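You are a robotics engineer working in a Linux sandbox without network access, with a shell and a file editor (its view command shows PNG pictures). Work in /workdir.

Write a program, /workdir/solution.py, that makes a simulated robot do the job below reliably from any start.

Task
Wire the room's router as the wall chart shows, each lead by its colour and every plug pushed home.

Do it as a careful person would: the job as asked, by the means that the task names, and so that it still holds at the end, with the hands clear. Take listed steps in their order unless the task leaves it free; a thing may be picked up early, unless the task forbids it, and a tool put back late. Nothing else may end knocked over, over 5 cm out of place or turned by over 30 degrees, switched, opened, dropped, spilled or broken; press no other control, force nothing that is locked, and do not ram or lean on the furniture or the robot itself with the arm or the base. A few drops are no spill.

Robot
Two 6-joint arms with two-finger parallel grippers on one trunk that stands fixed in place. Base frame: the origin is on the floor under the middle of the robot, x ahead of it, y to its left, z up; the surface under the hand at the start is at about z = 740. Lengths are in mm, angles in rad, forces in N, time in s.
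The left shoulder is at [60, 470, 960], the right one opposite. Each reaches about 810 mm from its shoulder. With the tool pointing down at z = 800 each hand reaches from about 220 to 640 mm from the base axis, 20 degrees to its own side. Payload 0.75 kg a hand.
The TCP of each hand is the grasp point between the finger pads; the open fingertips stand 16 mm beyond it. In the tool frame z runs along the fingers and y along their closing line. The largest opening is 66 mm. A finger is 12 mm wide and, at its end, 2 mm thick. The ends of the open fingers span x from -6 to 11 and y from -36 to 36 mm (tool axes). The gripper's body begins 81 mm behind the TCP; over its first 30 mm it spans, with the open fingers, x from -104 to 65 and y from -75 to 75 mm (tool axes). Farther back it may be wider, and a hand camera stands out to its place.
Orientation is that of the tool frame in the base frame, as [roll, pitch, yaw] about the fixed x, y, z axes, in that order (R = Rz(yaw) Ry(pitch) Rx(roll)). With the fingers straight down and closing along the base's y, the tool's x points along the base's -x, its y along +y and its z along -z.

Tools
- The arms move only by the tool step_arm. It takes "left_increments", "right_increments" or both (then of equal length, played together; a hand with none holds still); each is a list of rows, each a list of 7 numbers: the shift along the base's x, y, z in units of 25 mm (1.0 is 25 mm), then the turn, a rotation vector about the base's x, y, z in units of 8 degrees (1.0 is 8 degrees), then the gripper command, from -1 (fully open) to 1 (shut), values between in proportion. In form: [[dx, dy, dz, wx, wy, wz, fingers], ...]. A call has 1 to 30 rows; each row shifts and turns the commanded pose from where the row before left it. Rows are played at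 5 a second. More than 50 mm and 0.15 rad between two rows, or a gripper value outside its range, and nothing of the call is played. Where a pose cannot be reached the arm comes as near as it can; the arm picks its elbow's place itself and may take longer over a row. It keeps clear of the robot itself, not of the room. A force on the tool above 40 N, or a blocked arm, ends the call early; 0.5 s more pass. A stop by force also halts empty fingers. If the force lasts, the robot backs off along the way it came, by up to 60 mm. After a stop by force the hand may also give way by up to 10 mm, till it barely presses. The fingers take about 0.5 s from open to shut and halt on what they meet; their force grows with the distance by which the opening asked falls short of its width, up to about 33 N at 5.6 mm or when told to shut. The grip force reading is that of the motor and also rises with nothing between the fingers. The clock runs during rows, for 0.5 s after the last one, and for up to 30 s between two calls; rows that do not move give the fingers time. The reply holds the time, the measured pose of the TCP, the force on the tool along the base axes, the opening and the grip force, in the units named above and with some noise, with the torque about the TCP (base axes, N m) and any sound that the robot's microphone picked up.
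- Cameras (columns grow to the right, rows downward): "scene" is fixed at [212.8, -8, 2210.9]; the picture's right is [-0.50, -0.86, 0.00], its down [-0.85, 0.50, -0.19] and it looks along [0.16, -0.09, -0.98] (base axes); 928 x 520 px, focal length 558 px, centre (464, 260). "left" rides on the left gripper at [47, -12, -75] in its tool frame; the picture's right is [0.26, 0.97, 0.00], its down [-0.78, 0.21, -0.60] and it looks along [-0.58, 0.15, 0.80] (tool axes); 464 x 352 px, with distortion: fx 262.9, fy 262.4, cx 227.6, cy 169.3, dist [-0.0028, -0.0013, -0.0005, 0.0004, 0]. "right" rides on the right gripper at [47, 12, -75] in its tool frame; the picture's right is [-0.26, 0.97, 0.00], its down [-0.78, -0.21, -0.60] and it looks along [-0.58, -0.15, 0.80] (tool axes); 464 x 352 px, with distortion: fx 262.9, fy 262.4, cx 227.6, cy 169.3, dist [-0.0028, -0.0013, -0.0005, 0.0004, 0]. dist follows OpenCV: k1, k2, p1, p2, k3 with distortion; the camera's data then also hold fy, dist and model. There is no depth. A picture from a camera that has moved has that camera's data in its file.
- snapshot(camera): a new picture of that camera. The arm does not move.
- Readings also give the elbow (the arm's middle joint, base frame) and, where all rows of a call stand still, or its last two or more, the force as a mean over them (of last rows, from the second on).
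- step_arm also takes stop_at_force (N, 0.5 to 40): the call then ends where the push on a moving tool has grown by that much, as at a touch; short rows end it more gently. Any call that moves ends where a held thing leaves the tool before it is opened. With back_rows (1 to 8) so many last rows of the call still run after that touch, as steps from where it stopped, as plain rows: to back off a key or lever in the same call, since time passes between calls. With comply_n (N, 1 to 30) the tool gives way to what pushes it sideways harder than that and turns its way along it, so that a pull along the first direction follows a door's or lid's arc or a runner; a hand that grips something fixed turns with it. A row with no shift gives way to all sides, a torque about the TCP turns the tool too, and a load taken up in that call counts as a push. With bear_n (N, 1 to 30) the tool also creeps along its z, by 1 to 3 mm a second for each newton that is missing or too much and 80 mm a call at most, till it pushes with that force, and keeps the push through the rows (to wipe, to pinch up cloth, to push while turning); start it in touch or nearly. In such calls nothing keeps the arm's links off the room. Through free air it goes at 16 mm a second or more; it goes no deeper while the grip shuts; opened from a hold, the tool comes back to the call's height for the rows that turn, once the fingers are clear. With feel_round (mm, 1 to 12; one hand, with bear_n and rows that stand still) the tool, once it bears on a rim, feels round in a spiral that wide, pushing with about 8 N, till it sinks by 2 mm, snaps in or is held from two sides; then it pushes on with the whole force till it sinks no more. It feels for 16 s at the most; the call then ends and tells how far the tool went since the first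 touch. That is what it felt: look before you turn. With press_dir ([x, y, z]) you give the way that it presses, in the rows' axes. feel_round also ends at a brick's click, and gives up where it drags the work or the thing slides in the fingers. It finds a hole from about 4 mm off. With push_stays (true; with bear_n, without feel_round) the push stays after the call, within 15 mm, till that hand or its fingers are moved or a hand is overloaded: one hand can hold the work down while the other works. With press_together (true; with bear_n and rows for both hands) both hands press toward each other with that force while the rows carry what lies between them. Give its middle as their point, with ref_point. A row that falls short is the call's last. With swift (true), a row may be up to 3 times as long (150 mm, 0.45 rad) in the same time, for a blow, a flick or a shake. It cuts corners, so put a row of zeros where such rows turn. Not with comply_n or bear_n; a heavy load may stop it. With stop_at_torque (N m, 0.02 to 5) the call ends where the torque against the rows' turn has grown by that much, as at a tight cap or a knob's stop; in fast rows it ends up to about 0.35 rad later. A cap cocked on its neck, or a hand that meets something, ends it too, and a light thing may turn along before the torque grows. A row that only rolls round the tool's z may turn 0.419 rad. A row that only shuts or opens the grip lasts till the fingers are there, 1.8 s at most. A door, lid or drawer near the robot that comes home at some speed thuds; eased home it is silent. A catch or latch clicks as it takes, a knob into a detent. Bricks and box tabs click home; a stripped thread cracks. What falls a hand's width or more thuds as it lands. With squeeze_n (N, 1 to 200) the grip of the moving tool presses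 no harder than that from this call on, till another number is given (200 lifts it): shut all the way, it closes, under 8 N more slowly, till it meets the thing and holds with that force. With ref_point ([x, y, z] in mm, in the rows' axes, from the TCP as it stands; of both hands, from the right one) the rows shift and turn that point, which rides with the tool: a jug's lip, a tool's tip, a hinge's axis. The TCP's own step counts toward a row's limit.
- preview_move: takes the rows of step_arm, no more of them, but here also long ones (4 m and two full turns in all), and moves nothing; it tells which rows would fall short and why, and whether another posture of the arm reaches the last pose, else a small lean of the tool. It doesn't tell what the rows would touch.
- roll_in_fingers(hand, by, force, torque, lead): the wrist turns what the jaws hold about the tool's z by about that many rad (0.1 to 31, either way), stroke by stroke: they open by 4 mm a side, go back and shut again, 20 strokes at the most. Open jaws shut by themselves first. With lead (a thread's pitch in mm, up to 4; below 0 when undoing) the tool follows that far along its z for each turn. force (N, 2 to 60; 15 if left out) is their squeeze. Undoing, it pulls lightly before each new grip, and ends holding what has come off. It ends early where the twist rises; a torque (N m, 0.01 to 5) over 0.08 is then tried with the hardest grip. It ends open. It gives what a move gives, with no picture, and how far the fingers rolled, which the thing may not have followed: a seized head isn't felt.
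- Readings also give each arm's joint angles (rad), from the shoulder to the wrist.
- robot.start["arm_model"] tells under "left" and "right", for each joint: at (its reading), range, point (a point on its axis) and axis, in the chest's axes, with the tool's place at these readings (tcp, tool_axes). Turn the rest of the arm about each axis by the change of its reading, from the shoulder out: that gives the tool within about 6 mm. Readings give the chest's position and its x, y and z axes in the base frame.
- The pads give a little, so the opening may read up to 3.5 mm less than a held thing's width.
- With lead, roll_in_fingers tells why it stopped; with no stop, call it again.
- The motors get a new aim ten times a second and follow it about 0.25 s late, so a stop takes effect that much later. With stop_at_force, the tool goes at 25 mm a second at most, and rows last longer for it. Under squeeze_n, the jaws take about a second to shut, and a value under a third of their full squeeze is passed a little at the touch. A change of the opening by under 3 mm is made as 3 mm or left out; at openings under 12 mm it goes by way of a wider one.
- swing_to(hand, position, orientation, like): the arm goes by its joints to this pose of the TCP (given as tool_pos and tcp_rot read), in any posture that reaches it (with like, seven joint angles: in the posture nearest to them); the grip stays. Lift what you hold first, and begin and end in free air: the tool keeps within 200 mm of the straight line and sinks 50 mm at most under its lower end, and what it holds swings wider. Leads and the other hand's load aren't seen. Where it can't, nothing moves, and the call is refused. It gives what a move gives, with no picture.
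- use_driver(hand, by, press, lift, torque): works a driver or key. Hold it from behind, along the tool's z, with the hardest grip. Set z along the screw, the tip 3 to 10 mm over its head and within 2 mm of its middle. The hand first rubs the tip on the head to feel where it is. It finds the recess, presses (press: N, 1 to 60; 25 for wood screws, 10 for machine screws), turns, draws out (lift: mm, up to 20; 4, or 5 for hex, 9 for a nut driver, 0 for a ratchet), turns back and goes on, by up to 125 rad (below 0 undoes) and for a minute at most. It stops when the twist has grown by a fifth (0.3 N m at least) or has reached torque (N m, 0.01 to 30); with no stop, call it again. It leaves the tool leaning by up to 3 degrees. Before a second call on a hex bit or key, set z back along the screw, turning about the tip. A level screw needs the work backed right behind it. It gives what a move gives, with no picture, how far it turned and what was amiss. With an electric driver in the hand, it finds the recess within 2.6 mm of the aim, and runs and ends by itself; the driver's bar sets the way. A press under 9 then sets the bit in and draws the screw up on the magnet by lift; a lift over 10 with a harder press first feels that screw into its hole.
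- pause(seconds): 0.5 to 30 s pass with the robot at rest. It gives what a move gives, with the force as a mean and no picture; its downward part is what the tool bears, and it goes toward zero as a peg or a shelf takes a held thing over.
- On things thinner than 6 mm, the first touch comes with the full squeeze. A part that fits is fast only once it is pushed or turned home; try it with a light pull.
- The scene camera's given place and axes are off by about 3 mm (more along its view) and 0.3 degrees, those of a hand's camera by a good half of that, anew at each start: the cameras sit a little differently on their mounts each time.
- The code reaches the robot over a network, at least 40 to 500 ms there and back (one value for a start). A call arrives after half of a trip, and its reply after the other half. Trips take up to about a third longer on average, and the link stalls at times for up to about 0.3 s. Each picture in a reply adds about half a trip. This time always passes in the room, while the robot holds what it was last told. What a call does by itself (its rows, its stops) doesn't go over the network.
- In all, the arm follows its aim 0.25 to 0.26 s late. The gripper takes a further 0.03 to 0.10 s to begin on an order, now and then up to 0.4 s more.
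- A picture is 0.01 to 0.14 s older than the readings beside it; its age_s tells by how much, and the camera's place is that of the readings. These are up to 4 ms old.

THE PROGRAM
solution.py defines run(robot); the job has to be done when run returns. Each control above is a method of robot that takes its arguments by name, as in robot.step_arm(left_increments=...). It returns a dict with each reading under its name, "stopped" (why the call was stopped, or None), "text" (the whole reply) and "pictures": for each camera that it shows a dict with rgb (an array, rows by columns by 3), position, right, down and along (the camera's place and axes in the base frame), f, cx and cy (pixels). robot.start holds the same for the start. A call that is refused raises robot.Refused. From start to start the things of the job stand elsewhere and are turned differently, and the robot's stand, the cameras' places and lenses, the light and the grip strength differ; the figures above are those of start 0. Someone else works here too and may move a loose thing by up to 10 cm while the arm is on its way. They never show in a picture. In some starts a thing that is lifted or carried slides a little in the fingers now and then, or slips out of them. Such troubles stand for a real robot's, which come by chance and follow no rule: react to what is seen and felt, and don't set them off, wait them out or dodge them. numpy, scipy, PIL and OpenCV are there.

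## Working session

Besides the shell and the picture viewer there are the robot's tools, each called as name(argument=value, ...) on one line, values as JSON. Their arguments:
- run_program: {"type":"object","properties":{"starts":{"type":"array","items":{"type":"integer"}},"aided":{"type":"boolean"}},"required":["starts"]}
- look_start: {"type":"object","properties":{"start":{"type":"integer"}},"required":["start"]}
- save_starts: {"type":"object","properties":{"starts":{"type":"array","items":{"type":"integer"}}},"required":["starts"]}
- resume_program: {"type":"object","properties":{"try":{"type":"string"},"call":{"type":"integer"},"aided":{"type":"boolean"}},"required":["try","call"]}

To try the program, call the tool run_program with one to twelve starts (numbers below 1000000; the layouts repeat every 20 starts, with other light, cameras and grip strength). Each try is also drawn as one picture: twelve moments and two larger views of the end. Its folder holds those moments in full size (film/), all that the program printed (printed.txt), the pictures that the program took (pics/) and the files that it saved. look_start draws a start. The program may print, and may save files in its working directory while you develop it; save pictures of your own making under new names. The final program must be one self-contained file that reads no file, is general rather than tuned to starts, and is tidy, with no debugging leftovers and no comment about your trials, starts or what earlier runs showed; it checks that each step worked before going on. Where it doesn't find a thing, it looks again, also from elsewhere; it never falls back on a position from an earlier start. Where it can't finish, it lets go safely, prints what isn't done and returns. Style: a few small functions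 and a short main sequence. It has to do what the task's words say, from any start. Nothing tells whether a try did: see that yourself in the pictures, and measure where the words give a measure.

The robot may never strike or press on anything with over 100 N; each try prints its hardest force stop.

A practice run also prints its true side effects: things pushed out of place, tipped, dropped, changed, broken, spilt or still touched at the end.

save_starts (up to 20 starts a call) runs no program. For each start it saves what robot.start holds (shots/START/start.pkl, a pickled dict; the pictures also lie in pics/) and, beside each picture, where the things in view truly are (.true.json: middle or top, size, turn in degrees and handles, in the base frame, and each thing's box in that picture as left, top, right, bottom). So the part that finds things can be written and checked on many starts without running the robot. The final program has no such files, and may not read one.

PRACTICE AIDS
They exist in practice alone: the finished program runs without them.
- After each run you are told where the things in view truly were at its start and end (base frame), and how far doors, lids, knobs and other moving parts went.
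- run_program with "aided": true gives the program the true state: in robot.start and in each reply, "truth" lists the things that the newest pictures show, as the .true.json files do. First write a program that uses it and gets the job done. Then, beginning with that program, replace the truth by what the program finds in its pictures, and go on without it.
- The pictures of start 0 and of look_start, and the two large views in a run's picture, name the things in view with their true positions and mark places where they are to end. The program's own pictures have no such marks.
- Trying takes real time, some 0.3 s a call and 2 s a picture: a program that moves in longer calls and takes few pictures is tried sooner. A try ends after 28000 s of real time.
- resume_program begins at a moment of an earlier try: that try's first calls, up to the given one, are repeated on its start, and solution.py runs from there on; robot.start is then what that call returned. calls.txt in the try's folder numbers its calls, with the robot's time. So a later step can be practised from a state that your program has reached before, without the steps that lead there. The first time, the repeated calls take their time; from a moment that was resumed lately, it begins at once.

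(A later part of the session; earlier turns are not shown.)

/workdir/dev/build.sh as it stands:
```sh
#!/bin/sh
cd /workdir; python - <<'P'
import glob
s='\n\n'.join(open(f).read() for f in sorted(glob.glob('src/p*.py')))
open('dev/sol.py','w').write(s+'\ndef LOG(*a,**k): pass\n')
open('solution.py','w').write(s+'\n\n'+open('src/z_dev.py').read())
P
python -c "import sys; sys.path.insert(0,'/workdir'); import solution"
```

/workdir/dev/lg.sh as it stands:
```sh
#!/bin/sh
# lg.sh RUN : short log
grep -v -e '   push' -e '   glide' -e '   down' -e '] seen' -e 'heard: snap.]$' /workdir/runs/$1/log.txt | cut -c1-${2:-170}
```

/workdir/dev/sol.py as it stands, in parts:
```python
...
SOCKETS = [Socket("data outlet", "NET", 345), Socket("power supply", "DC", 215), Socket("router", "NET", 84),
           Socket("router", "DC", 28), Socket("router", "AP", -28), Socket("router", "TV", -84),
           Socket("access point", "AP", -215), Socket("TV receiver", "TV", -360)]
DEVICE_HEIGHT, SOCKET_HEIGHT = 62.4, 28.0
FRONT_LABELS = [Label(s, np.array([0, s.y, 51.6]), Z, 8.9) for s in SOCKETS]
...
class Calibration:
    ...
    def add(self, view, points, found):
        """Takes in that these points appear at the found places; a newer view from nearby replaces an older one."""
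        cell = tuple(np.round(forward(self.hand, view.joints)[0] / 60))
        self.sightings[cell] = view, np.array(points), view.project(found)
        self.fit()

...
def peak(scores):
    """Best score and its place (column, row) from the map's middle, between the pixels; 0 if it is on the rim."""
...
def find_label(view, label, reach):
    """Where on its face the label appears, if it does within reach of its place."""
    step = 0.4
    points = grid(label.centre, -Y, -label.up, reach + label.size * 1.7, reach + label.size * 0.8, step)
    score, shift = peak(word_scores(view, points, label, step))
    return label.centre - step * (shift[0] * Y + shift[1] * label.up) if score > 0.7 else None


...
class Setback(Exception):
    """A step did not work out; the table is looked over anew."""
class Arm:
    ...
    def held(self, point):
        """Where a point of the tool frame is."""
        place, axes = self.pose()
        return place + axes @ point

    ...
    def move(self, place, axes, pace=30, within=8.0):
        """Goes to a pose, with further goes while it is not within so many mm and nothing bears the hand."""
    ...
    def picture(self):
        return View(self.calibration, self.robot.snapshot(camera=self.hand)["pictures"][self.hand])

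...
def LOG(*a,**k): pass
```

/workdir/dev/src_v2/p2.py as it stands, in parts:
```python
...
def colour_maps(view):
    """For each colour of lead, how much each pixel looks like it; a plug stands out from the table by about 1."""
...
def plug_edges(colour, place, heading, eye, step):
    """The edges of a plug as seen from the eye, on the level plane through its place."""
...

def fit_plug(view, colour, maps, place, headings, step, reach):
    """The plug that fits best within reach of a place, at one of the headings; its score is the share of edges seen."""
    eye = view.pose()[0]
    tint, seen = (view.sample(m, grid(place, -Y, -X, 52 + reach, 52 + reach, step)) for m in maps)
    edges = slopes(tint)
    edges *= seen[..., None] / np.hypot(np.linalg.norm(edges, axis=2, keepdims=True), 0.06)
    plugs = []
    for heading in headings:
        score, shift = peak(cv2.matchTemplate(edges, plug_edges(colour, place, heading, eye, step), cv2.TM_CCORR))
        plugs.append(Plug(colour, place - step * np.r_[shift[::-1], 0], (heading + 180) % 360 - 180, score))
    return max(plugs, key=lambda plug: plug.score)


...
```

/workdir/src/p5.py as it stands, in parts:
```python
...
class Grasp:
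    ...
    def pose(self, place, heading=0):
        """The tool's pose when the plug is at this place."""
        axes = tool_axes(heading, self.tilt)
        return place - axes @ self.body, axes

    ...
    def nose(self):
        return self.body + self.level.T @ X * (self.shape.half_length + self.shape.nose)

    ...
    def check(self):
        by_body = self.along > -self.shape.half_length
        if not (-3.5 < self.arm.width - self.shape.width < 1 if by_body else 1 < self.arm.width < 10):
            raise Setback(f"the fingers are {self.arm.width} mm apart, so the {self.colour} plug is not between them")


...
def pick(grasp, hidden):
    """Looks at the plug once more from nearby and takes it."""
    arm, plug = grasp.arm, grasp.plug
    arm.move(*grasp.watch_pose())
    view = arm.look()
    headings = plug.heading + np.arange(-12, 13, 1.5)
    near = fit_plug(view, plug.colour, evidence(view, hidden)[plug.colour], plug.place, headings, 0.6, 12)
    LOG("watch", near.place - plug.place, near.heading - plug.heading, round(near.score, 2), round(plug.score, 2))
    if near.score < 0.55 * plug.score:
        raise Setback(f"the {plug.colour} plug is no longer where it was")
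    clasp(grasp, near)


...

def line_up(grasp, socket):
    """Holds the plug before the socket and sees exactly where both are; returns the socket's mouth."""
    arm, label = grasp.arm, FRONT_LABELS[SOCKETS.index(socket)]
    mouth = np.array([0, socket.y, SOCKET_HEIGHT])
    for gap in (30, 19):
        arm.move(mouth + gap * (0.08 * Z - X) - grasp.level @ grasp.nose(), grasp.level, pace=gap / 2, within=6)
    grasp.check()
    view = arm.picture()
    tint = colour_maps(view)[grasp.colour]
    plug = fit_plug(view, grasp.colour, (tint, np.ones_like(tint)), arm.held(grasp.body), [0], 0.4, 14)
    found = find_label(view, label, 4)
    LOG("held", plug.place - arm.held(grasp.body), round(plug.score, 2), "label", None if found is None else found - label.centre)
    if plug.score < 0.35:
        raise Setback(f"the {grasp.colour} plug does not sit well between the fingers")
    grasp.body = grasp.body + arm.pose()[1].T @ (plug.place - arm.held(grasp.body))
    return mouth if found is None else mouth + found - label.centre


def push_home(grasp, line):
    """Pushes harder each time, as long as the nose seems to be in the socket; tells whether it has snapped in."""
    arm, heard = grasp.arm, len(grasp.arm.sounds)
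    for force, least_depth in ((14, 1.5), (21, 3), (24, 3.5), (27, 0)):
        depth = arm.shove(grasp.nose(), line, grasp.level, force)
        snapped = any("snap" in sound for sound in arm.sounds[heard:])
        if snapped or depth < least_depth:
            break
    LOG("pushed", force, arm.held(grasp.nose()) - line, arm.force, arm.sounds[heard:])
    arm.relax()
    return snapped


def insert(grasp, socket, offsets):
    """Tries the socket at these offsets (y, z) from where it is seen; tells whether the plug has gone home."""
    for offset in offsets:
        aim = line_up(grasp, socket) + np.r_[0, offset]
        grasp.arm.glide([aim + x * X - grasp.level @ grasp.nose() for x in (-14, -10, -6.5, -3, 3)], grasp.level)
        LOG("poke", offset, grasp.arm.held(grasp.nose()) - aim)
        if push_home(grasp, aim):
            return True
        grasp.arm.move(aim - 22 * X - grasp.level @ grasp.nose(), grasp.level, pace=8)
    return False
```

View /workdir/start0/pics/000_scene.png

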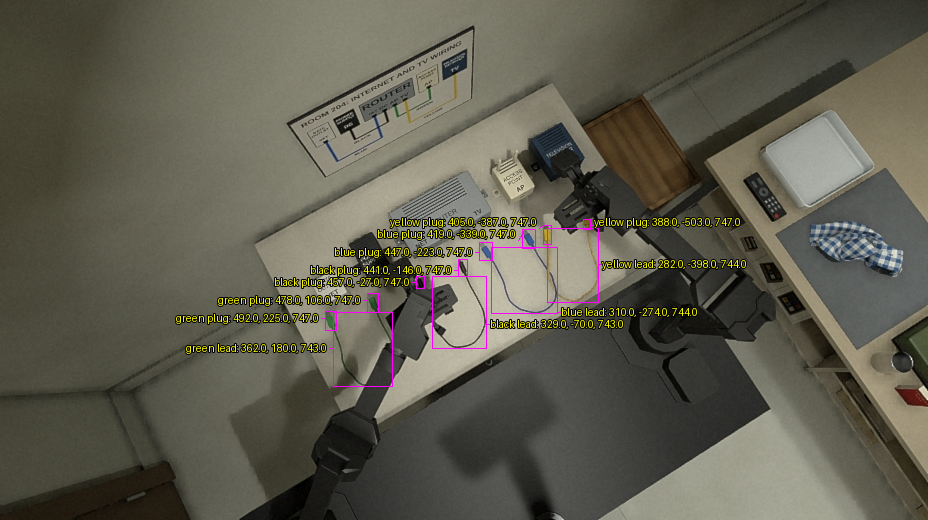

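```bash
cd /workdir && for s in 3 7 9; do echo "== $s"; grep -e 'PLAN' -e 'push' -e 'poke' -e 'held' -e PRINT -e watch runs/014_start$s/log.txt | awk '/PLAN/{p=($0~/PLAN black/ && $0~/Socket/)} p' | cut -c1-150 | head -48; done
```

```text
== 3
[49 80] PLAN black left [-146.6  116.5] 8 -3 20 -> [Socket(device='power supply', word='DC', y=215)]
[51 84] watch [-8.5 -1.6  0. ] -1.5 0.74 0.9
[61 100] held [9.2 0.1 0. ] 0.47 label [ 0.  0. -0.]
[66 107] poke (0, -0.3) [ 1.2 -4.1  7.8]
[67 110]    push 14 [ 1.7 -3.4  1.8] [-6.5  2.5  3.3]
[68 114]    push 21 [ 2.1 -2.2 -1.1] [-5.8  1.5  1.1]
[68 114] pushed 21 [ 2.1 -2.2 -1.1] [-5.8  1.5  1.1] []
[73 119] held [2.3 0.3 0. ] 0.51 label [ 0.  -0.2 -0.1]
[78 125] poke (0, -1.9) [2.5 0.1 0. ]
[79 128]    push 14 [ 4.5  2.1 -0.4] [-3.2  0.5  1.9]
[80 132]    push 21 [ 5.9  1.9 -4.3] [-5.3  1.8  1.2]
[81 136]    push 24 [ 6.7  1.9 -5.7] [-4.4  0.6  0. ]
[82 141]    push 27 [ 6.9  2.1 -6. ] [-3.9  1.   0.4]
[82 141] pushed 27 [ 6.9  2.1 -6. ] [-3.9  1.   0.4] []
[87 147] held [-0.1  0.5  0. ] 0.49 label [ 0.  -0.3 -0.1]
[92 153] poke (0, 1.3) [ 2.5  0.4 -0. ]
[93 156]    push 14 [7.  3.5 0.4] [-3.8  0.2  1.3]
[94 160]    push 21 [ 9.8  3.6 -3.9] [-3.2 -0.3  1.5]
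[95 164]    push 24 [21.5  8.4  1.2] [0.6 0.5 1.4]
[96 169]    push 27 [32.7  9.1  1.4] [-0.4  1.3  3.3]
[96 169] pushed 27 [32.7  9.1  1.4] [-0.4  1.3  3.3] []
[104 184] PRINT the fingers are 2.9 mm apart, so the black plug is not between them
[139 234] PLAN black left [-65.2 178.8] -70 -3 20 -> [Socket(device='power supply', word='DC', y=215)]
[142 240] watch [-0.6 -0.7  0. ] -9.0 0.78 0.83
[152 258] held [2.7 0.6 0. ] 0.43 label [0.  0.1 0.3]
[157 264] poke (0, -0.3) [ 3.7 -1.4  5.8]
[158 267]    push 14 [ 5.5 -2.1 -2.3] [-4.1 -1.4  1.2]
[159 271]    push 21 [ 6.7 -1.7 -5.1] [-9.3  3.3  2.6]
[160 275]    push 24 [ 8.  -1.7 -7. ] [-4.3  0.8 -0.4]
[161 280]    push 27 [ 9.  -1.2 -8. ] [-6.6  0.5 -0.8]
[161 280] pushed 27 [ 9.  -1.2 -8. ] [-6.6  0.5 -0.8] []
[166 286] held [9.9 2.6 0. ] 0.37 label [0.  0.  0.1]
[171 292] poke (0, -1.9) [ 2.2 -0.4 -0.9]
[172 295]    push 14 [13.6  6.1  4.4] [-1.2  0.7  0.1]
[173 299]    push 21 [22.9  7.1 -0.1] [-2.9  3.1  0.1]
[174 304]    push 24 [30.9  5.8  0.6] [-4.   4.3  1.8]
[175 308]    push 27 [33.2  3.8 -0.5] [-9.3  4.4  4.7]
[175 308] pushed 27 [33.2  3.8 -0.5] [-9.3  4.4  4.7] []
[180 315] held [14.  -7.2  0. ] 0.0 label [ 0.  -0.1  0.1]
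[180 315] PRINT the black plug does not sit well between the fingers
[213 365] PLAN black left [-87.4 180.1] -72 -3 20 -> [Socket(device='power supply', word='DC', y=215)]
[216 371] watch [-0.1 -1.2  0. ] -6.0 0.77 0.78
[226 388] held [5.8 1.3 0. ] 0.47 label [ 0.   0.3 -0. ]
[231 394] poke (0, -0.3) [ 4.3 -1.1  7.7]
[232 398]    push 14 [ 6.9 -1.6 -2. ] [-5.2  2.4  2.2]
[233 402]    push 21 [ 8.6 -1.7 -6. ] [-5.2  0.8  0.8]
[234 406]    push 24 [ 9.8 -1.7 -7.6] [-4.3  1.   0.3]
[235 411]    push 27 [11.3 -0.6 -8. ] [-2.  -0.7 -0.5]
== 7
[117 187] PLAN black left [-82.1 192.7] -16 -3 20 -> [Socket(device='power supply', word='DC', y=215)]
[119 193] watch [ 0.5 -1.2  0. ] -1.5 0.84 0.9
[129 209] held [-6.4 -0.4  0. ] 0.54 label [ 0.  -0.1  0.1]
[134 215] poke (0, -0.3) [-2.5 -1.4 -0.5]
[135 218]    push 14 [-0.4 -1.4 -0.6] [-5.5  0.8  5.8]
[135 218] pushed 14 [-0.4 -1.4 -0.6] [-5.5  0.8  5.8] []
[140 224] held [-0.6 -0.   0. ] 0.5 label [ 0.  -0.1  0.1]
[145 230] poke (0, -1.9) [-3.  -1.3 -0.9]
[146 234]    push 14 [-1.4 -1.2 -1.2] [-4.  -0.9  3.2]
[146 234] pushed 14 [-1.4 -1.2 -1.2] [-4.  -0.9  3.2] []
[151 239] held [8.7 0.  0. ] 0.49 label [ 0.  -0.2  0. ]
[156 245] poke (0, 1.3) [ 2.9 -2.2  7.7]
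[157 249]    push 14 [ 3.6 -2.6  1.7] [-6.2  0.4  3.2]
[158 252]    push 21 [ 4.  -2.9 -0.1] [-8.4  2.3  2.8]
[159 257]    push 24 [ 4.2 -2.8 -0.8] [-7.8  2.   3.7]
[160 261]    push 27 [ 5.2 -3.3 -1.5] [-6.8  0.9  2.1]
[160 261] pushed 27 [ 5.2 -3.3 -1.5] [-6.8  0.9  2.1] []
[172 278] held [-7.6  0.2  0. ] 0.52 label [ 0.   0.  -0.2]
[177 285] poke (0, -0.3) [-1.1 -1.  -0.6]
[178 288]    push 14 [ 1.2 -0.5 -0.5] [-3.9 -1.7  3.7]
[178 288] pushed 14 [ 1.2 -0.5 -0.5] [-3.9 -1.7  3.7] []
[183 293] held [-0.2 -0.6  0. ] 0.51 label [ 0.  -0.2  0.1]
[188 300] poke (0, -1.9) [-1.4 -1.3 -0.6]
[189 303]    push 14 [ 0.9 -0.8 -0.5] [-2.  -1.3  5.1]
[189 303] pushed 14 [ 0.9 -0.8 -0.5] [-2.  -1.3  5.1] []
[194 308] held [-0.4  0.2  0. ] 0.49 label [ 0.  -0.  -0.1]
[199 314] poke (0, 1.3) [-1.7 -1.4 -2.8]
[200 318]    push 14 [-0.2 -1.4 -2.4] [-4.6  0.8  1.1]
[200 318] pushed 14 [-0.2 -1.4 -2.4] [-4.6  0.8  1.1] []
[205 323] held [0.1 0.1 0. ] 0.53 label [ 0.  -0.  -0.2]
[210 329] poke (1.5, -0.3) [-2.1 -2.5 -0.8]
[211 332]    push 14 [-0.1 -2.3 -0.9] [-2.2 -1.6  2. ]
[211 332] pushed 14 [-0.1 -2.3 -0.9] [-2.2 -1.6  2. ] []
[216 338] held [-0.5  0.1  0. ] 0.5 label [ 0.  -0.2 -0.1]
[221 344] poke (-1.5, -0.3) [-1.8  0.6 -1.5]
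[222 347]    push 14 [ 0.2  0.7 -1.3] [-6.3  2.2  3. ]
[222 347] pushed 14 [ 0.2  0.7 -1.3] [-6.3  2.2  3. ] []
[227 352] held [ 8.6 -0.3  0. ] 0.48 label [ 0.  -0.2 -0.1]
[232 359] poke (0, -3.5) [ 1.6 -0.5 -1.7]
[233 362]    push 14 [ 4.   2.3 -2.2] [-5.8  1.4 -0.7]
[234 366]    push 21 [ 4.   2.4 -2.2] [-7.9  3.2  0.8]
[235 370]    push 24 [ 4.1  2.3 -2.4] [-7.8  3.4  2.1]
[236 374]    push 27 [ 4.2  2.1 -2.6] [-6.1  1.3  1.4]
[236 374] pushed 27 [ 4.2  2.1 -2.6] [-6.1  1.3  1.4] []
[241 380] held [-7.7  0.3  0. ] 0.48 label [ 0.  -0.2  0. ]
[246 387] poke (0, 2.9) [-2.1 -1.  -3.7]
[247 390]    push 14 [ 0.4 -0.7 -3.5] [-3.6 -0.6 -0.7]
[247 390] pushed 14 [ 0.4 -0.7 -3.5] [-3.6 -0.6 -0.7] []
== 9
[91 170] PLAN black left [-113.3  156.7] 36 -3 20 -> [Socket(device='power supply', word='DC', y=215)]
[93 173] watch [-0.1  0.7  0. ] 0.0 0.82 0.92
[104 194] held [-5.3 -1.1  0. ] 0.47 label [ 0.  -0.5  0.1]
[109 202] poke (0, -0.3) [-2.4 -1.4 -0.7]
[110 205]    push 14 [ 0.3 -1.3 -1.6] [-3.7 -0.5  3.7]
[110 205] pushed 14 [ 0.3 -1.3 -1.6] [-3.7 -0.5  3.7] []
[115 211] held [7.5 0.5 0. ] 0.51 label [ 0.  -0.3 -0. ]
[120 218] poke (0, -1.9) [ 2.4 -0.8  0. ]
[121 222]    push 14 [ 4.9 -0.7 -0. ] [-5.8  1.9  0. ]
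[122 226]    push 21 [ 7.7 -0.6  0.3] [-4.3  1.8  0.4]
[123 230]    push 24 [11.5 -0.4  0.9] [ 1.5 -2.4  0.4]
[123 230] pushed 24 [11.5 -0.4  0.9] [ 1.5 -2.4  0.4] ['heard: snap']
[134 251] PLAN black right [-40.3  58.1] -6 -3 20 -> [Socket(device='router', word='DC', y=28)]
[136 257] watch [-6.7  3.   0. ] 3.0 0.62 0.89
[146 274] held [9.7 0.3 0. ] 0.67 label [ 0.  -0.   0.1]
[151 282] poke (0, -0.3) [ 1.8  4.8 10.3]
[152 286]    push 14 [2.9 4.6 1.5] [-3.8  3.   2.6]
[153 291]    push 21 [3.  3.1 0.2] [-9.1 -5.6  1.4]
[154 294] PRINT the right arm was stopped: stopped in row 11 (right hand): the arm was blocked; the commanded pose is now the measured one
[170 321] PRINT the fingers are 0.0 mm apart, so the black plug is not between them
[192 353] PLAN black right [-66.   28.1] -16 -3 20 -> [Socket(device='router', word='DC', y=28)]
[194 364] watch [-7.5  1.9  0. ] -1.5 0.71 0.9
[205 383] held [4.2 0.2 0. ] 0.66 label [ 0.  -0.1  0.1]
[210 390] poke (0, -0.3) [-1.3  1.5 -3.5]
[211 394]    push 14 [ 0.1  0.3 -6.7] [-0.3  3.7 -0.1]
[211 394] pushed 14 [ 0.1  0.3 -6.7] [-0.3  3.7 -0.1] []
[216 401] held [11.5 -1.1  0. ] 0.58 label [ 0.  -0.   0.4]
[221 409] poke (0, -1.9) [ 2.6  0.5 -0.2]
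[222 413]    push 14 [ 9.7 -5.8 -1. ] [-3.1 -2.1 -0.4]
[223 418]    push 21 [13.  -5.7 -4.8] [-7.4 -5.9 -0.1]
[224 424]    push 24 [ 33.5 -18.4   2.8] [-2.8 -5.2  2.7]
[225 427] PRINT the right arm was stopped: stopped in row 11 (right hand): the force on the tool passed its limit at 40 N (the readings are from after
[239 454] PRINT the fingers are 0.0 mm apart, so the black plug is not between them
[261 485] PLAN black right [-57.4  42. ] 52 -3 20 -> [Socket(device='router', word='DC', y=28)]
[263 496] watch [-1.3 -0.4  0. ] 6.0 0.81 0.86
[273 515] held [ 6.  -0.7  0. ] 0.61 label [ 0.  -0.1  0.5]
[278 523] poke (0, -0.3) [ 4.3  2.7 12. ]
[279 527]    push 14 [ 9.  -0.9 -1.4] [-7.8 -6.4  1.4]
[280 532]    push 21 [12.  -0.9 -6.7] [-2.7  0.5  0.3]
[281 535] PRINT the right arm was stopped: stopped in row 11 (right hand): the arm was blocked; the commanded pose is now the measured one
[308 577] PLAN black right [-75.7  36.9] 34 -3 20 -> [Socket(device='router', word='DC', y=28)]
[310 588] watch [2.8 3.2 0. ] 4.5 0.82 0.87
[320 606] held [ 6.2 -1.1  0. ] 0.59 label [ 0.  -0.   0.3]
[325 614] poke (0, -0.3) [ 1.8  1.3 -0.8]
[326 618]    push 14 [11.2 -7.8 -0.6] [-4.1 -3.2  2.1]
[327 623]    push 21 [14.9 -5.4 -5.7] [-9.4 -7.3  0.9]
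[328 629]    push 24 [16.9 -4.6 -7.4] [-4.   0.  -0.5]
[329 632] PRINT the right arm was stopped: stopped in row 11 (right hand): the arm was blocked; the commanded pose is now the measured one
```

```bash
cd /workdir && cp -r src dev/src_v3 && python - <<'P'
import re
p=open('src/p2.py').read()
p=p.replace('''def fit_plug(view, colour, maps, place, headings, step, reach):
    """The plug that fits best within reach of a place, at one of the headings; its score is the share of edges seen."""
''','''def fit_plug(view, colour, maps, place, headings, step, reach, trust=0.0):
    """The plug that fits best within reach of a place, at one of the headings.

    Its score is the share of its edges that are seen, less the trust in that place for each square mm off it.
    """
''')
p=p.replace('''        score, shift = peak(cv2.matchTemplate(edges, plug_edges(colour, place, heading, eye, step), cv2.TM_CCORR))
''','''        scores = cv2.matchTemplate(edges, plug_edges(colour, place, heading, eye, step), cv2.TM_CCORR)
        squares = ((np.arange(len(scores)) - (len(scores) - 1) / 2) * step) ** 2
        score, shift = peak(scores - trust * np.add.outer(squares, squares))
''')
open('src/p2.py','w').write(p)
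p=open('src/p5.py').read()
p=p.replace("plug.place, headings, 0.6, 12)","plug.place, headings, 0.6, 12, 0.002)")
a=p.index('def line_up'); b=p.index('def push_home')
p=p[:a]+'''def hold_before(grasp, mouth, gap):
    """Brings the plug's nose to so many mm before a socket's mouth."""
    grasp.arm.move(mouth + gap * (0.08 * Z - X) - grasp.level @ grasp.nose(), grasp.level, pace=gap / 2, within=6)


def line_up(grasp, socket):
    """Sees exactly where the plug sits in the grip, with the table behind it, and returns the socket's mouth."""
    arm, label = grasp.arm, FRONT_LABELS[SOCKETS.index(socket)]
    mouth = np.array([0, socket.y, SOCKET_HEIGHT])
    hold_before(grasp, mouth, 58)
    grasp.check()
    view = arm.picture()
    tint = colour_maps(view)[grasp.colour]
    plug = fit_plug(view, grasp.colour, (tint, np.ones_like(tint)), arm.held(grasp.body), [0], 0.4, 14, 0.001)
    LOG("held", plug.place - arm.held(grasp.body), round(plug.score, 2))
    if plug.score < 0.35:
        raise Setback(f"the {grasp.colour} plug does not sit well between the fingers")
    grasp.body = grasp.body + arm.pose()[1].T @ (plug.place - arm.held(grasp.body))
    for gap in (34, 21):
        hold_before(grasp, mouth, gap)
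    found = find_label(arm.picture(), label, 4)
    LOG("label", None if found is None else found - label.centre)
    return mouth if found is None else mouth + found - label.centre


'''+p[b:]
p=p.replace('''        if snapped or depth < least_depth:
            break
''','''        astray = np.linalg.norm((arm.held(grasp.nose()) - line)[1:]) > 3.2
        if snapped or astray or not least_depth < depth < grasp.shape.nose + 3:
            break
''')
p=p.replace("for x in (-14, -10, -6.5, -3, 3)]","for x in (-15, -11, -7, -3, 3)]")
open('src/p5.py','w').write(p)
P
sh dev/build.sh; grep -e 'push' -e poke runs/014_start0/log.txt | cut -c1-120 | head -50
```

```text
[69 112] poke (0, -0.3) [ 1.8 -0.5 -0.6]
[70 116]    push 14 [ 5.8 -0.4 -0.7] [-0.5 -3.3  2.7]
[71 121]    push 21 [10.8 -0.3 -0.3] [-3.1  0.3 -0.2]
[71 121] pushed 21 [10.8 -0.3 -0.3] [-3.1  0.3 -0.2] ['heard: snap']
[101 166] poke (0, -0.3) [2.2 0.  0. ]
[102 169]    push 14 [ 6.  -0.1  0.2] [-6.  -1.9  2.9]
[103 173]    push 21 [11.  -0.1  0.2] [0.  2.9 2.9]
[103 173] pushed 21 [11.  -0.1  0.2] [0.  2.9 2.9] ['heard: snap']
[162 265] poke (0, -0.3) [ 0.9  0.4 -0.9]
[163 268]    push 14 [ 6.6 -0.8 -0.3] [-4.2 -1.4  0.8]
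[164 273]    push 21 [13.3 -0.8 -0.4] [-1.   0.2  4.6]
[164 273] pushed 21 [13.3 -0.8 -0.4] [-1.   0.2  4.6] ['heard: snap']
[200 328] poke (0, -0.3) [2.1 0.5 0.2]
[201 331]    push 14 [ 6.7 -0.1  0.2] [-4.8 -0.7  4. ]
[202 335]    push 21 [13.  -0.2  0.4] [0.1 1.9 2.8]
[202 335] pushed 21 [13.  -0.2  0.4] [0.1 1.9 2.8] ['heard: snap']
[233 378] poke (0, -0.3) [ 2.1  0.1 -0.3]
[234 380]    push 14 [ 7.  -0.1 -0.2] [-4.9  0.4  5.7]
[235 383]    push 21 [12.   0.  -0.6] [-3.   0.3  6.3]
[235 383] pushed 21 [12.   0.  -0.6] [-3.   0.3  6.3] ['heard: snap']
[356 589] poke (0, -0.3) [ 1.2  0.1 -0.4]
[357 592]    push 14 [ 6.5 -0.6  0.7] [-2.2  0.2  2.2]
[358 596]    push 21 [ 9.  -0.7  1. ] [-8.8 -3.2  3.6]
[359 600]    push 24 [13.2 -0.7  1.1] [-2.2  1.   6.5]
[359 600] pushed 24 [13.2 -0.7  1.1] [-2.2  1.   6.5] ['heard: snap']
[388 640] poke (0, -0.3) [2.1 0.1 0.6]
[389 642]    push 14 [ 7.8 -0.4  0.8] [-1.9 -0.1  0. ]
[390 645]    push 21 [13.4 -0.3  0.6] [-3.4 -1.1  0.3]
[390 645] pushed 21 [13.4 -0.3  0.6] [-3.4 -1.1  0.3] ['heard: snap']
[466 770] poke (0, -0.3) [ 2.7 -0.3  0.7]
[467 774]    push 14 [ 7.3  0.4 -1.2] [-0.9 -2.2  0.2]
[468 777]    push 21 [10.9  0.2 -1.4] [-3.4 -0.1  3.4]
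[469 782]    push 24 [15.3  0.4 -1.3] [ 0.2 -3.2  1.9]
[469 782] pushed 24 [15.3  0.4 -1.3] [ 0.2 -3.2  1.9] ['heard: snap']
[481 801]    push 14 [28.5 -0.2 -0.1] [-5.3  2.   4. ]
[482 805]    push 21 [28.7  0.  -0.3] [-9.7  3.   6.6]
[483 809]    push 24 [28.8  0.1 -0.5] [-6.1  1.5  6.7]
[484 814]    push 27 [28.8  0.1 -0.7] [-7.1  1.7  6.5]
[484 814] pushed 27 [28.8  0.1 -0.7] [-7.1  1.7  6.5] []
[513 869]    push 14 [29.2  1.   0.1] [-7.7  1.3  1.4]
[514 872]    push 21 [30.   1.1  0.2] [-11.5   1.6   4.7]
[515 875]    push 24 [30.3  0.9 -0. ] [-13.3   0.6   9.1]
[516 878]    push 27 [30.3  0.8 -0.3] [-14.5   1.6   9.8]
[516 878] pushed 27 [30.3  0.8 -0.3] [-14.5   1.6   9.8] []
```

```bash
cd /workdir && sed -i 's/\[1:\]) > 3.2/[1:]) > 2.5/' src/p5.py && sh dev/build.sh
```

```text
(no output)
```

run_program(starts=[3,7,9,4], aided=true)

```text
start 3: the program ran to its end; ended at 1277 s after 794 calls; force stops 0; side effects: none; picture: runs/015_start3/film.png
truly, at the start (base frame, mm): blue lead middle [297.0, -202.0, 743.0]; blue plug middle [429.0, -162.0, 747.0], turned -99.0 degrees; blue plug middle [410.0, -280.0, 747.0], turned -99.0 degrees; black lead middle [264.0, -23.0, 743.0]; black plug middle [378.0, 52.0, 747.0], turned -83.0 degrees; black plug middle [392.0, -67.0, 747.0], turned -83.0 degrees; green lead middle [355.0, 359.0, 743.0]; green plug middle [492.0, 354.0, 747.0], turned -118.0 degrees; green plug middle [436.0, 248.0, 747.0], turned -118.0 degrees; yellow lead middle [300.0, -422.0, 743.0]; yellow plug middle [403.0, -331.0, 747.0], turned -75.0 degrees; yellow plug middle [435.0, -447.0, 747.0], turned -75.0 degrees
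truly, at the end (base frame, mm): blue lead middle [402.0, 148.0, 753.0]; blue plug middle [511.0, 280.0, 767.0], turned -90.0 degrees; blue plug middle [511.0, 19.0, 768.0], turned -90.0 degrees; black lead middle [393.0, 55.0, 751.0]; black plug middle [510.0, 150.0, 767.0], turned -90.0 degrees; black plug middle [510.0, -37.0, 767.0], turned -90.0 degrees; green lead middle [392.0, -190.0, 752.0]; green plug middle [511.0, -94.0, 768.0], turned -89.0 degrees; green plug middle [511.0, -280.0, 768.0], turned -90.0 degrees; yellow lead middle [404.0, -286.0, 751.0]; yellow plug middle [511.0, -150.0, 768.0], turned -90.0 degrees; yellow plug middle [511.0, -425.0, 768.0], turned -91.0 degrees
snaps 8 pokes 19 plans 17 prints 2 exc 0 calls 794

start 7: the program ran to its end; ended at 2387 s after 1484 calls; force stops 1, the hardest at 40 N; side effects: none; picture: runs/015_start7/film.png
truly, at the start (base frame, mm): blue lead middle [295.0, -171.0, 743.0]; blue plug middle [407.0, -92.0, 747.0], turned -81.0 degrees; blue plug middle [426.0, -210.0, 747.0], turned -81.0 degrees; black lead middle [311.0, 43.0, 744.0]; black plug middle [418.0, 119.0, 747.0], turned -84.0 degrees; black plug middle [444.0, 1.0, 747.0], turned -83.0 degrees; green lead middle [266.0, 156.0, 743.0]; green plug middle [403.0, 167.0, 747.0], turned -112.0 degrees; green plug middle [356.0, 52.0, 747.0], turned -111.0 degrees; yellow lead middle [359.0, -446.0, 743.0]; yellow plug middle [454.0, -347.0, 747.0], turned -70.0 degrees; yellow plug middle [495.0, -459.0, 747.0], turned -70.0 degrees
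truly, at the end (base frame, mm): blue lead middle [402.0, 147.0, 751.0]; blue plug middle [511.0, 280.0, 767.0], turned -90.0 degrees; blue plug middle [511.0, 19.0, 768.0], turned -89.0 degrees; black lead middle [422.0, 12.0, 762.0]; black plug middle [510.0, 150.0, 768.0], turned 90.0 degrees; black plug middle [509.0, -37.0, 767.0], turned -90.0 degrees; green lead middle [416.0, -138.0, 767.0]; green plug middle [511.0, -93.0, 768.0], turned -91.0 degrees; green plug middle [511.0, -280.0, 768.0], turned -92.0 degrees; yellow lead middle [404.0, -287.0, 751.0]; yellow plug middle [511.0, -150.0, 768.0], turned -89.0 degrees; yellow plug middle [511.0, -425.0, 768.0], turned -91.0 degrees
snaps 9 pokes 30 plans 32 prints 15 exc 0 calls 1484

start 9: the program ran to its end; ended at 1463 s after 799 calls; force stops 0; side effects: none; picture: runs/015_start9/film.png
truly, at the start (base frame, mm): blue lead middle [295.0, -191.0, 744.0]; blue plug middle [384.0, -87.0, 747.0], turned -66.0 degrees; blue plug middle [433.0, -197.0, 747.0], turned -67.0 degrees; black lead middle [345.0, -24.0, 743.0]; black plug middle [411.0, 92.0, 747.0], turned -54.0 degrees; black plug middle [481.0, -5.0, 747.0], turned -54.0 degrees; green lead middle [285.0, 279.0, 743.0]; green plug middle [421.0, 265.0, 747.0], turned -121.0 degrees; green plug middle [359.0, 163.0, 747.0], turned -121.0 degrees; yellow lead middle [380.0, -219.0, 743.0]; yellow plug middle [515.0, -196.0, 747.0], turned -106.0 degrees; yellow plug middle [481.0, -312.0, 747.0], turned -106.0 degrees
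truly, at the end (base frame, mm): blue lead middle [402.0, 149.0, 754.0]; blue plug middle [512.0, 280.0, 768.0], turned -90.0 degrees; blue plug middle [511.0, 19.0, 768.0], turned -90.0 degrees; black lead middle [393.0, 60.0, 750.0]; black plug middle [510.0, 150.0, 768.0], turned -90.0 degrees; black plug middle [509.0, -37.0, 767.0], turned -91.0 degrees; green lead middle [392.0, -185.0, 752.0]; green plug middle [510.0, -93.0, 768.0], turned -90.0 degrees; green plug middle [511.0, -280.0, 768.0], turned -90.0 degrees; yellow lead middle [405.0, -286.0, 752.0]; yellow plug middle [511.0, -149.0, 768.0], turned -90.0 degrees; yellow plug middle [511.0, -425.0, 768.0], turned -90.0 degrees
snaps 8 pokes 14 plans 19 prints 4 exc 0 calls 799

start 4: the program ran to its end; ended at 995 s after 539 calls; force stops 1, the hardest at 40 N; side effects: none; picture: runs/015_start4/film.png
truly, at the start (base frame, mm): blue lead middle [317.0, -94.0, 743.0]; blue plug middle [423.0, -7.0, 747.0], turned -77.0 degrees; blue plug middle [451.0, -124.0, 747.0], turned -77.0 degrees; black lead middle [301.0, 111.0, 743.0]; black plug middle [408.0, 195.0, 747.0], turned -78.0 degrees; black plug middle [433.0, 78.0, 747.0], turned -78.0 degrees; green lead middle [358.0, 402.0, 743.0]; green plug middle [495.0, 408.0, 747.0], turned -113.0 degrees; green plug middle [447.0, 298.0, 747.0], turned -113.0 degrees; yellow lead middle [268.0, -290.0, 743.0]; yellow plug middle [366.0, -194.0, 747.0], turned -72.0 degrees; yellow plug middle [404.0, -308.0, 747.0], turned -72.0 degrees
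truly, at the end (base frame, mm): blue lead middle [402.0, 249.0, 754.0]; blue plug middle [512.0, 380.0, 768.0], turned -90.0 degrees; blue plug middle [511.0, 119.0, 768.0], turned -90.0 degrees; black lead middle [393.0, 158.0, 751.0]; black plug middle [510.0, 250.0, 768.0], turned -90.0 degrees; black plug middle [510.0, 63.0, 767.0], turned -91.0 degrees; green lead middle [392.0, -85.0, 753.0]; green plug middle [511.0, 7.0, 768.0], turned -90.0 degrees; green plug middle [511.0, -180.0, 768.0], turned -90.0 degrees; yellow lead middle [405.0, -187.0, 752.0]; yellow plug middle [511.0, -49.0, 768.0], turned -90.0 degrees; yellow plug middle [511.0, -325.0, 768.0], turned -91.0 degrees
snaps 8 pokes 8 plans 13 prints 1 exc 0 calls 539
```

```bash
cd /workdir; sh dev/lg.sh 015_start3 130 | grep -v -e '] took' -e '] label' -e '] seat' -e askew | head -110
```

```text
[9 13] left [522.7 -63.5 740.4] [ 0.  -0.2  0.2  0.4  1.4 -1. ] [-1.1 -1.   2.9]
[18 26] right [527.  -63.9 741.1] [-0.8 -0.3  0.   2.4  0.3  1.9] [-2.8  0.3  1.1]
[35 45] WALK green (285, 410)
[39 61] WALK black (-10, 216)
[48 80] PLAN black left [-146.6  116.6] 8 -3 20 -> [Socket(device='power supply', word='DC', y=215)]
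[50 83] watch [-1.8 -0.6  0. ] -1.5 0.73 0.9
[59 97] held [0.9 0.2 0. ] 0.52
[67 106] poke (0, -0.3) [ 0.7 -0.9  0.1]
[80 129] PLAN black right [-128.1   -3.4] -40 -3 20 -> [Socket(device='router', word='DC', y=28)]
[82 134] watch [-0.1  0.4  0. ] 0.0 0.91 0.9
[92 149] held [0.2 0.3 0. ] 0.67
[100 158] poke (0, -0.3) [0.9 0.9 0. ]
[108 175] WALK blue (-10, 216)
[119 192] PLAN blue right [-97.8 -96.3] -8 -3 20 -> [([-90. ,  97.5,   7. ]), 29.073824999789977]
[122 199] watch [-0.7 -0.2  0. ] -1.5 0.85 0.9
[145 235] PLAN blue right [-111.9 -210.8] -40 -3 20 -> [([-80. ,  47.5,   7. ]), 30.0]
[148 244] watch [-0.1 -0.1  0. ] 0.0 0.88 0.87
[171 286] PLAN blue left [-93.4  96.8] 22 -3 20 -> [([-150. ,  227.5,    7. ]), 19.599573618790217]
[173 289] watch [-1.3 -0.   0. ] 0.0 0.78 0.91
[195 325] PLAN blue left [-78.4  52.2] 8 -3 20 -> [Socket(device='router', word='NET', y=84)]
[199 336] watch [-0.9 -0.5  0. ] -1.5 0.77 0.91
[215 361] held [-3.7  1.4  0. ] 0.7
[223 370] poke (0, -0.3) [ 1.1 -1.3 -0.6]
[224 374] pushed 14 [ 1.  -2.2 -2.8] [-5.8  1.4  2.4] []
[228 379] held [ 0.  -0.5  0. ] 0.75
[236 387] poke (0, -1.9) [ 2.3 -0.2  0.4]
[239 400] TEXT ['heard: snap', 'stopped in row 12 (left hand): the arm was blocked; the commanded pose is now the measured one']
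[239 400] PRINT the left arm was stopped: stopped in row 12 (left hand): the arm was blocked; the commanded pose is now the measur
[241 404] TEXT ['heard: pop']
[269 436] PLAN blue left [-80.4  85.5] 8 -3 20 -> [Socket(device='router', word='NET', y=84)]
[272 446] watch [-0.9  0.6  0. ] 1.5 0.84 0.88
[282 460] held [-2.  -1.3  0. ] 0.51
[290 469] poke (0, -0.3) [-1.  -2.3 -0.9]
[291 473] pushed 14 [ 0.1 -2.  -2.5] [-0.1 -5.5  0.8] []
[295 478] held [-0. -0.  0.] 0.55
[303 487] poke (0, -1.9) [ 0.6 -2.2 -1.3]
[304 491] pushed 14 [ 1.2 -2.1 -2.9] [-2.  -2.7  0.5] []
[308 495] held [0.1 0.5 0. ] 0.57
[316 504] poke (0, 1.3) [-1.2 -2.7 -1.4]
[317 508] pushed 14 [-0.8 -0.9 -2.6] [-0.5 -4.4  0.3] []
[331 529] held [-1.   0.6  0. ] 0.71
[339 538] poke (0, -0.3) [ 0.3 -1.1 -0.4]
[351 559] WALK yellow (-395, 410)
[362 574] PLAN yellow right [-122.2 -267. ] 14 -3 10 -> [Socket(device='router', word='TV', y=-84)]
[364 576] watch [-0.9  0.5  0. ] 1.5 0.88 0.89
[374 594] held [2.2 0.2 0. ] 0.8
[382 602] poke (0, -0.3) [ 1.8  0.6 -1.4]
[386 619] pushed 27 [ 7.8  0.1 -0.2] [-13.9  -7.2   6.2] []
[390 623] held [-0.7  0.   0. ] 0.83
[398 632] poke (0, -1.9) [ 0.3  0.3 -0. ]
[399 635] pushed 14 [ 0.4  1.3 -0.4] [-9.2 -3.7  3.3] []
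[403 639] held [-0.  -0.3  0. ] 0.83
[411 649] poke (0, 1.3) [ 1.4  0.6 -1.1]
[415 665] pushed 27 [ 8.2  0.1 -0.6] [-4.7  0.   4.1] []
[426 681] held [ 0.9 -0.3  0. ] 0.78
[434 690] poke (0, -0.3) [ 2.4  0.2 -1.3]
[447 711] PLAN yellow right [ -88.5 -369.5] -52 -3 15 -> [Socket(device='TV receiver', word='TV', y=-360)]
[449 715] watch [-0.2 -0.2  0. ] 0.0 0.84 0.88
[458 730] held [ 1.  -0.5  0. ] 0.57
[466 739] poke (0, -0.3) [ 1.9  0.8 -0.7]
[475 756] WALK green (-395, 410)
[487 774] PLAN green left [-90.4 313.8] -28 -3 15 -> [([-90. , 117.5,   7. ]), -29.447706243050078]
[490 778] watch [ 0.1 -0.1  0. ] 0.0 0.88 0.87
[516 819] PLAN green left [-33.3 409.5] 32 -3 20 -> [([-90. , 167.5,   7. ]), -30.0]
[519 825] watch [-1.1 -0.6  0. ] -1.5 0.84 0.86
[542 864] PLAN green left [-91.3 120.2] -20 -3 35 -> [([-100. ,  -42.5,    7. ]), -24.412492605898404]
[545 871] watch [ 0.5 -0.5  0. ] -1.5 0.84 0.89
[571 916] PLAN green left [-80.8 164.6] 4 -3 20 -> [([-130. ,    7.5,    7. ]), -23.5711457319247]
[574 922] watch [-0.4  0.8  0. ] 1.5 0.85 0.9
[597 960] PLAN green right [-105.3  -41.2] -8 -3 20 -> [Socket(device='access point', word='AP', y=-215)]
[599 964] watch [-1.   0.6  0. ] 1.5 0.88 0.91
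[608 980] held [ 2.5 -0.5  0. ] 0.78
[616 988] poke (0, -0.3) [ 2.1 -0.1 -0.8]
[630 1014] PLAN green right [-114.8    9. ] 38 -3 20 -> [Socket(device='router', word='AP', y=-28)]
[632 1018] watch [-1.  0.  0.] 0.0 0.87 0.89
[641 1032] held [ 1.7 -0.2  0. ] 0.58
[649 1041] poke (0, -0.3) [ 1.1  1.2 -0.9]
[650 1045] pushed 14 [ 4.  -0.1 -4.5] [ 0.5  3.  -0.2] []
[654 1049] held [-1.   0.7  0. ] 0.66
[662 1058] poke (0, -1.9) [ 2.3  0.7 -1.2]
[666 1074] TEXT ['stopped in row 11 (right hand): the arm was blocked; the commanded pose is now the measured one']
[666 1074] PRINT the right arm was stopped: stopped in row 11 (right hand): the arm was blocked; the commanded pose is now the mea
[692 1107] PLAN green right [-71.8 -25.4] 20 -3 20 -> [Socket(device='router', word='AP', y=-28)]
[694 1113] watch [-0.6  0.1  0. ] 0.0 0.86 0.9
[703 1126] held [ 2.3 -0.4  0. ] 0.8
[711 1134] poke (0, -0.3) [ 1.8 -0.4  0.1]
[719 1150] WALK black (-395, 410)
[719 1150] WALK blue (-395, 410)
[728 1161] PLAN blue left [-141.1  232.2] 34 -3 20 -> [Socket(device='data outlet', word='NET', y=345)]
[730 1164] watch [-1.3 -0.6  0. ] 0.0 0.81 0.89
[739 1180] held [1.1 0.3 0. ] 0.71
[747 1188] poke (0, -0.3) [ 2.  -0.9 -0.9]
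[751 1202] pushed 27 [11.1 -0.3 -0.7] [-6.  -0.1  7.7] []
[755 1206] held [-0.5  0.1  0. ] 0.69
[763 1215] poke (0, -1.9) [ 0.3 -0.9 -0.3]
```

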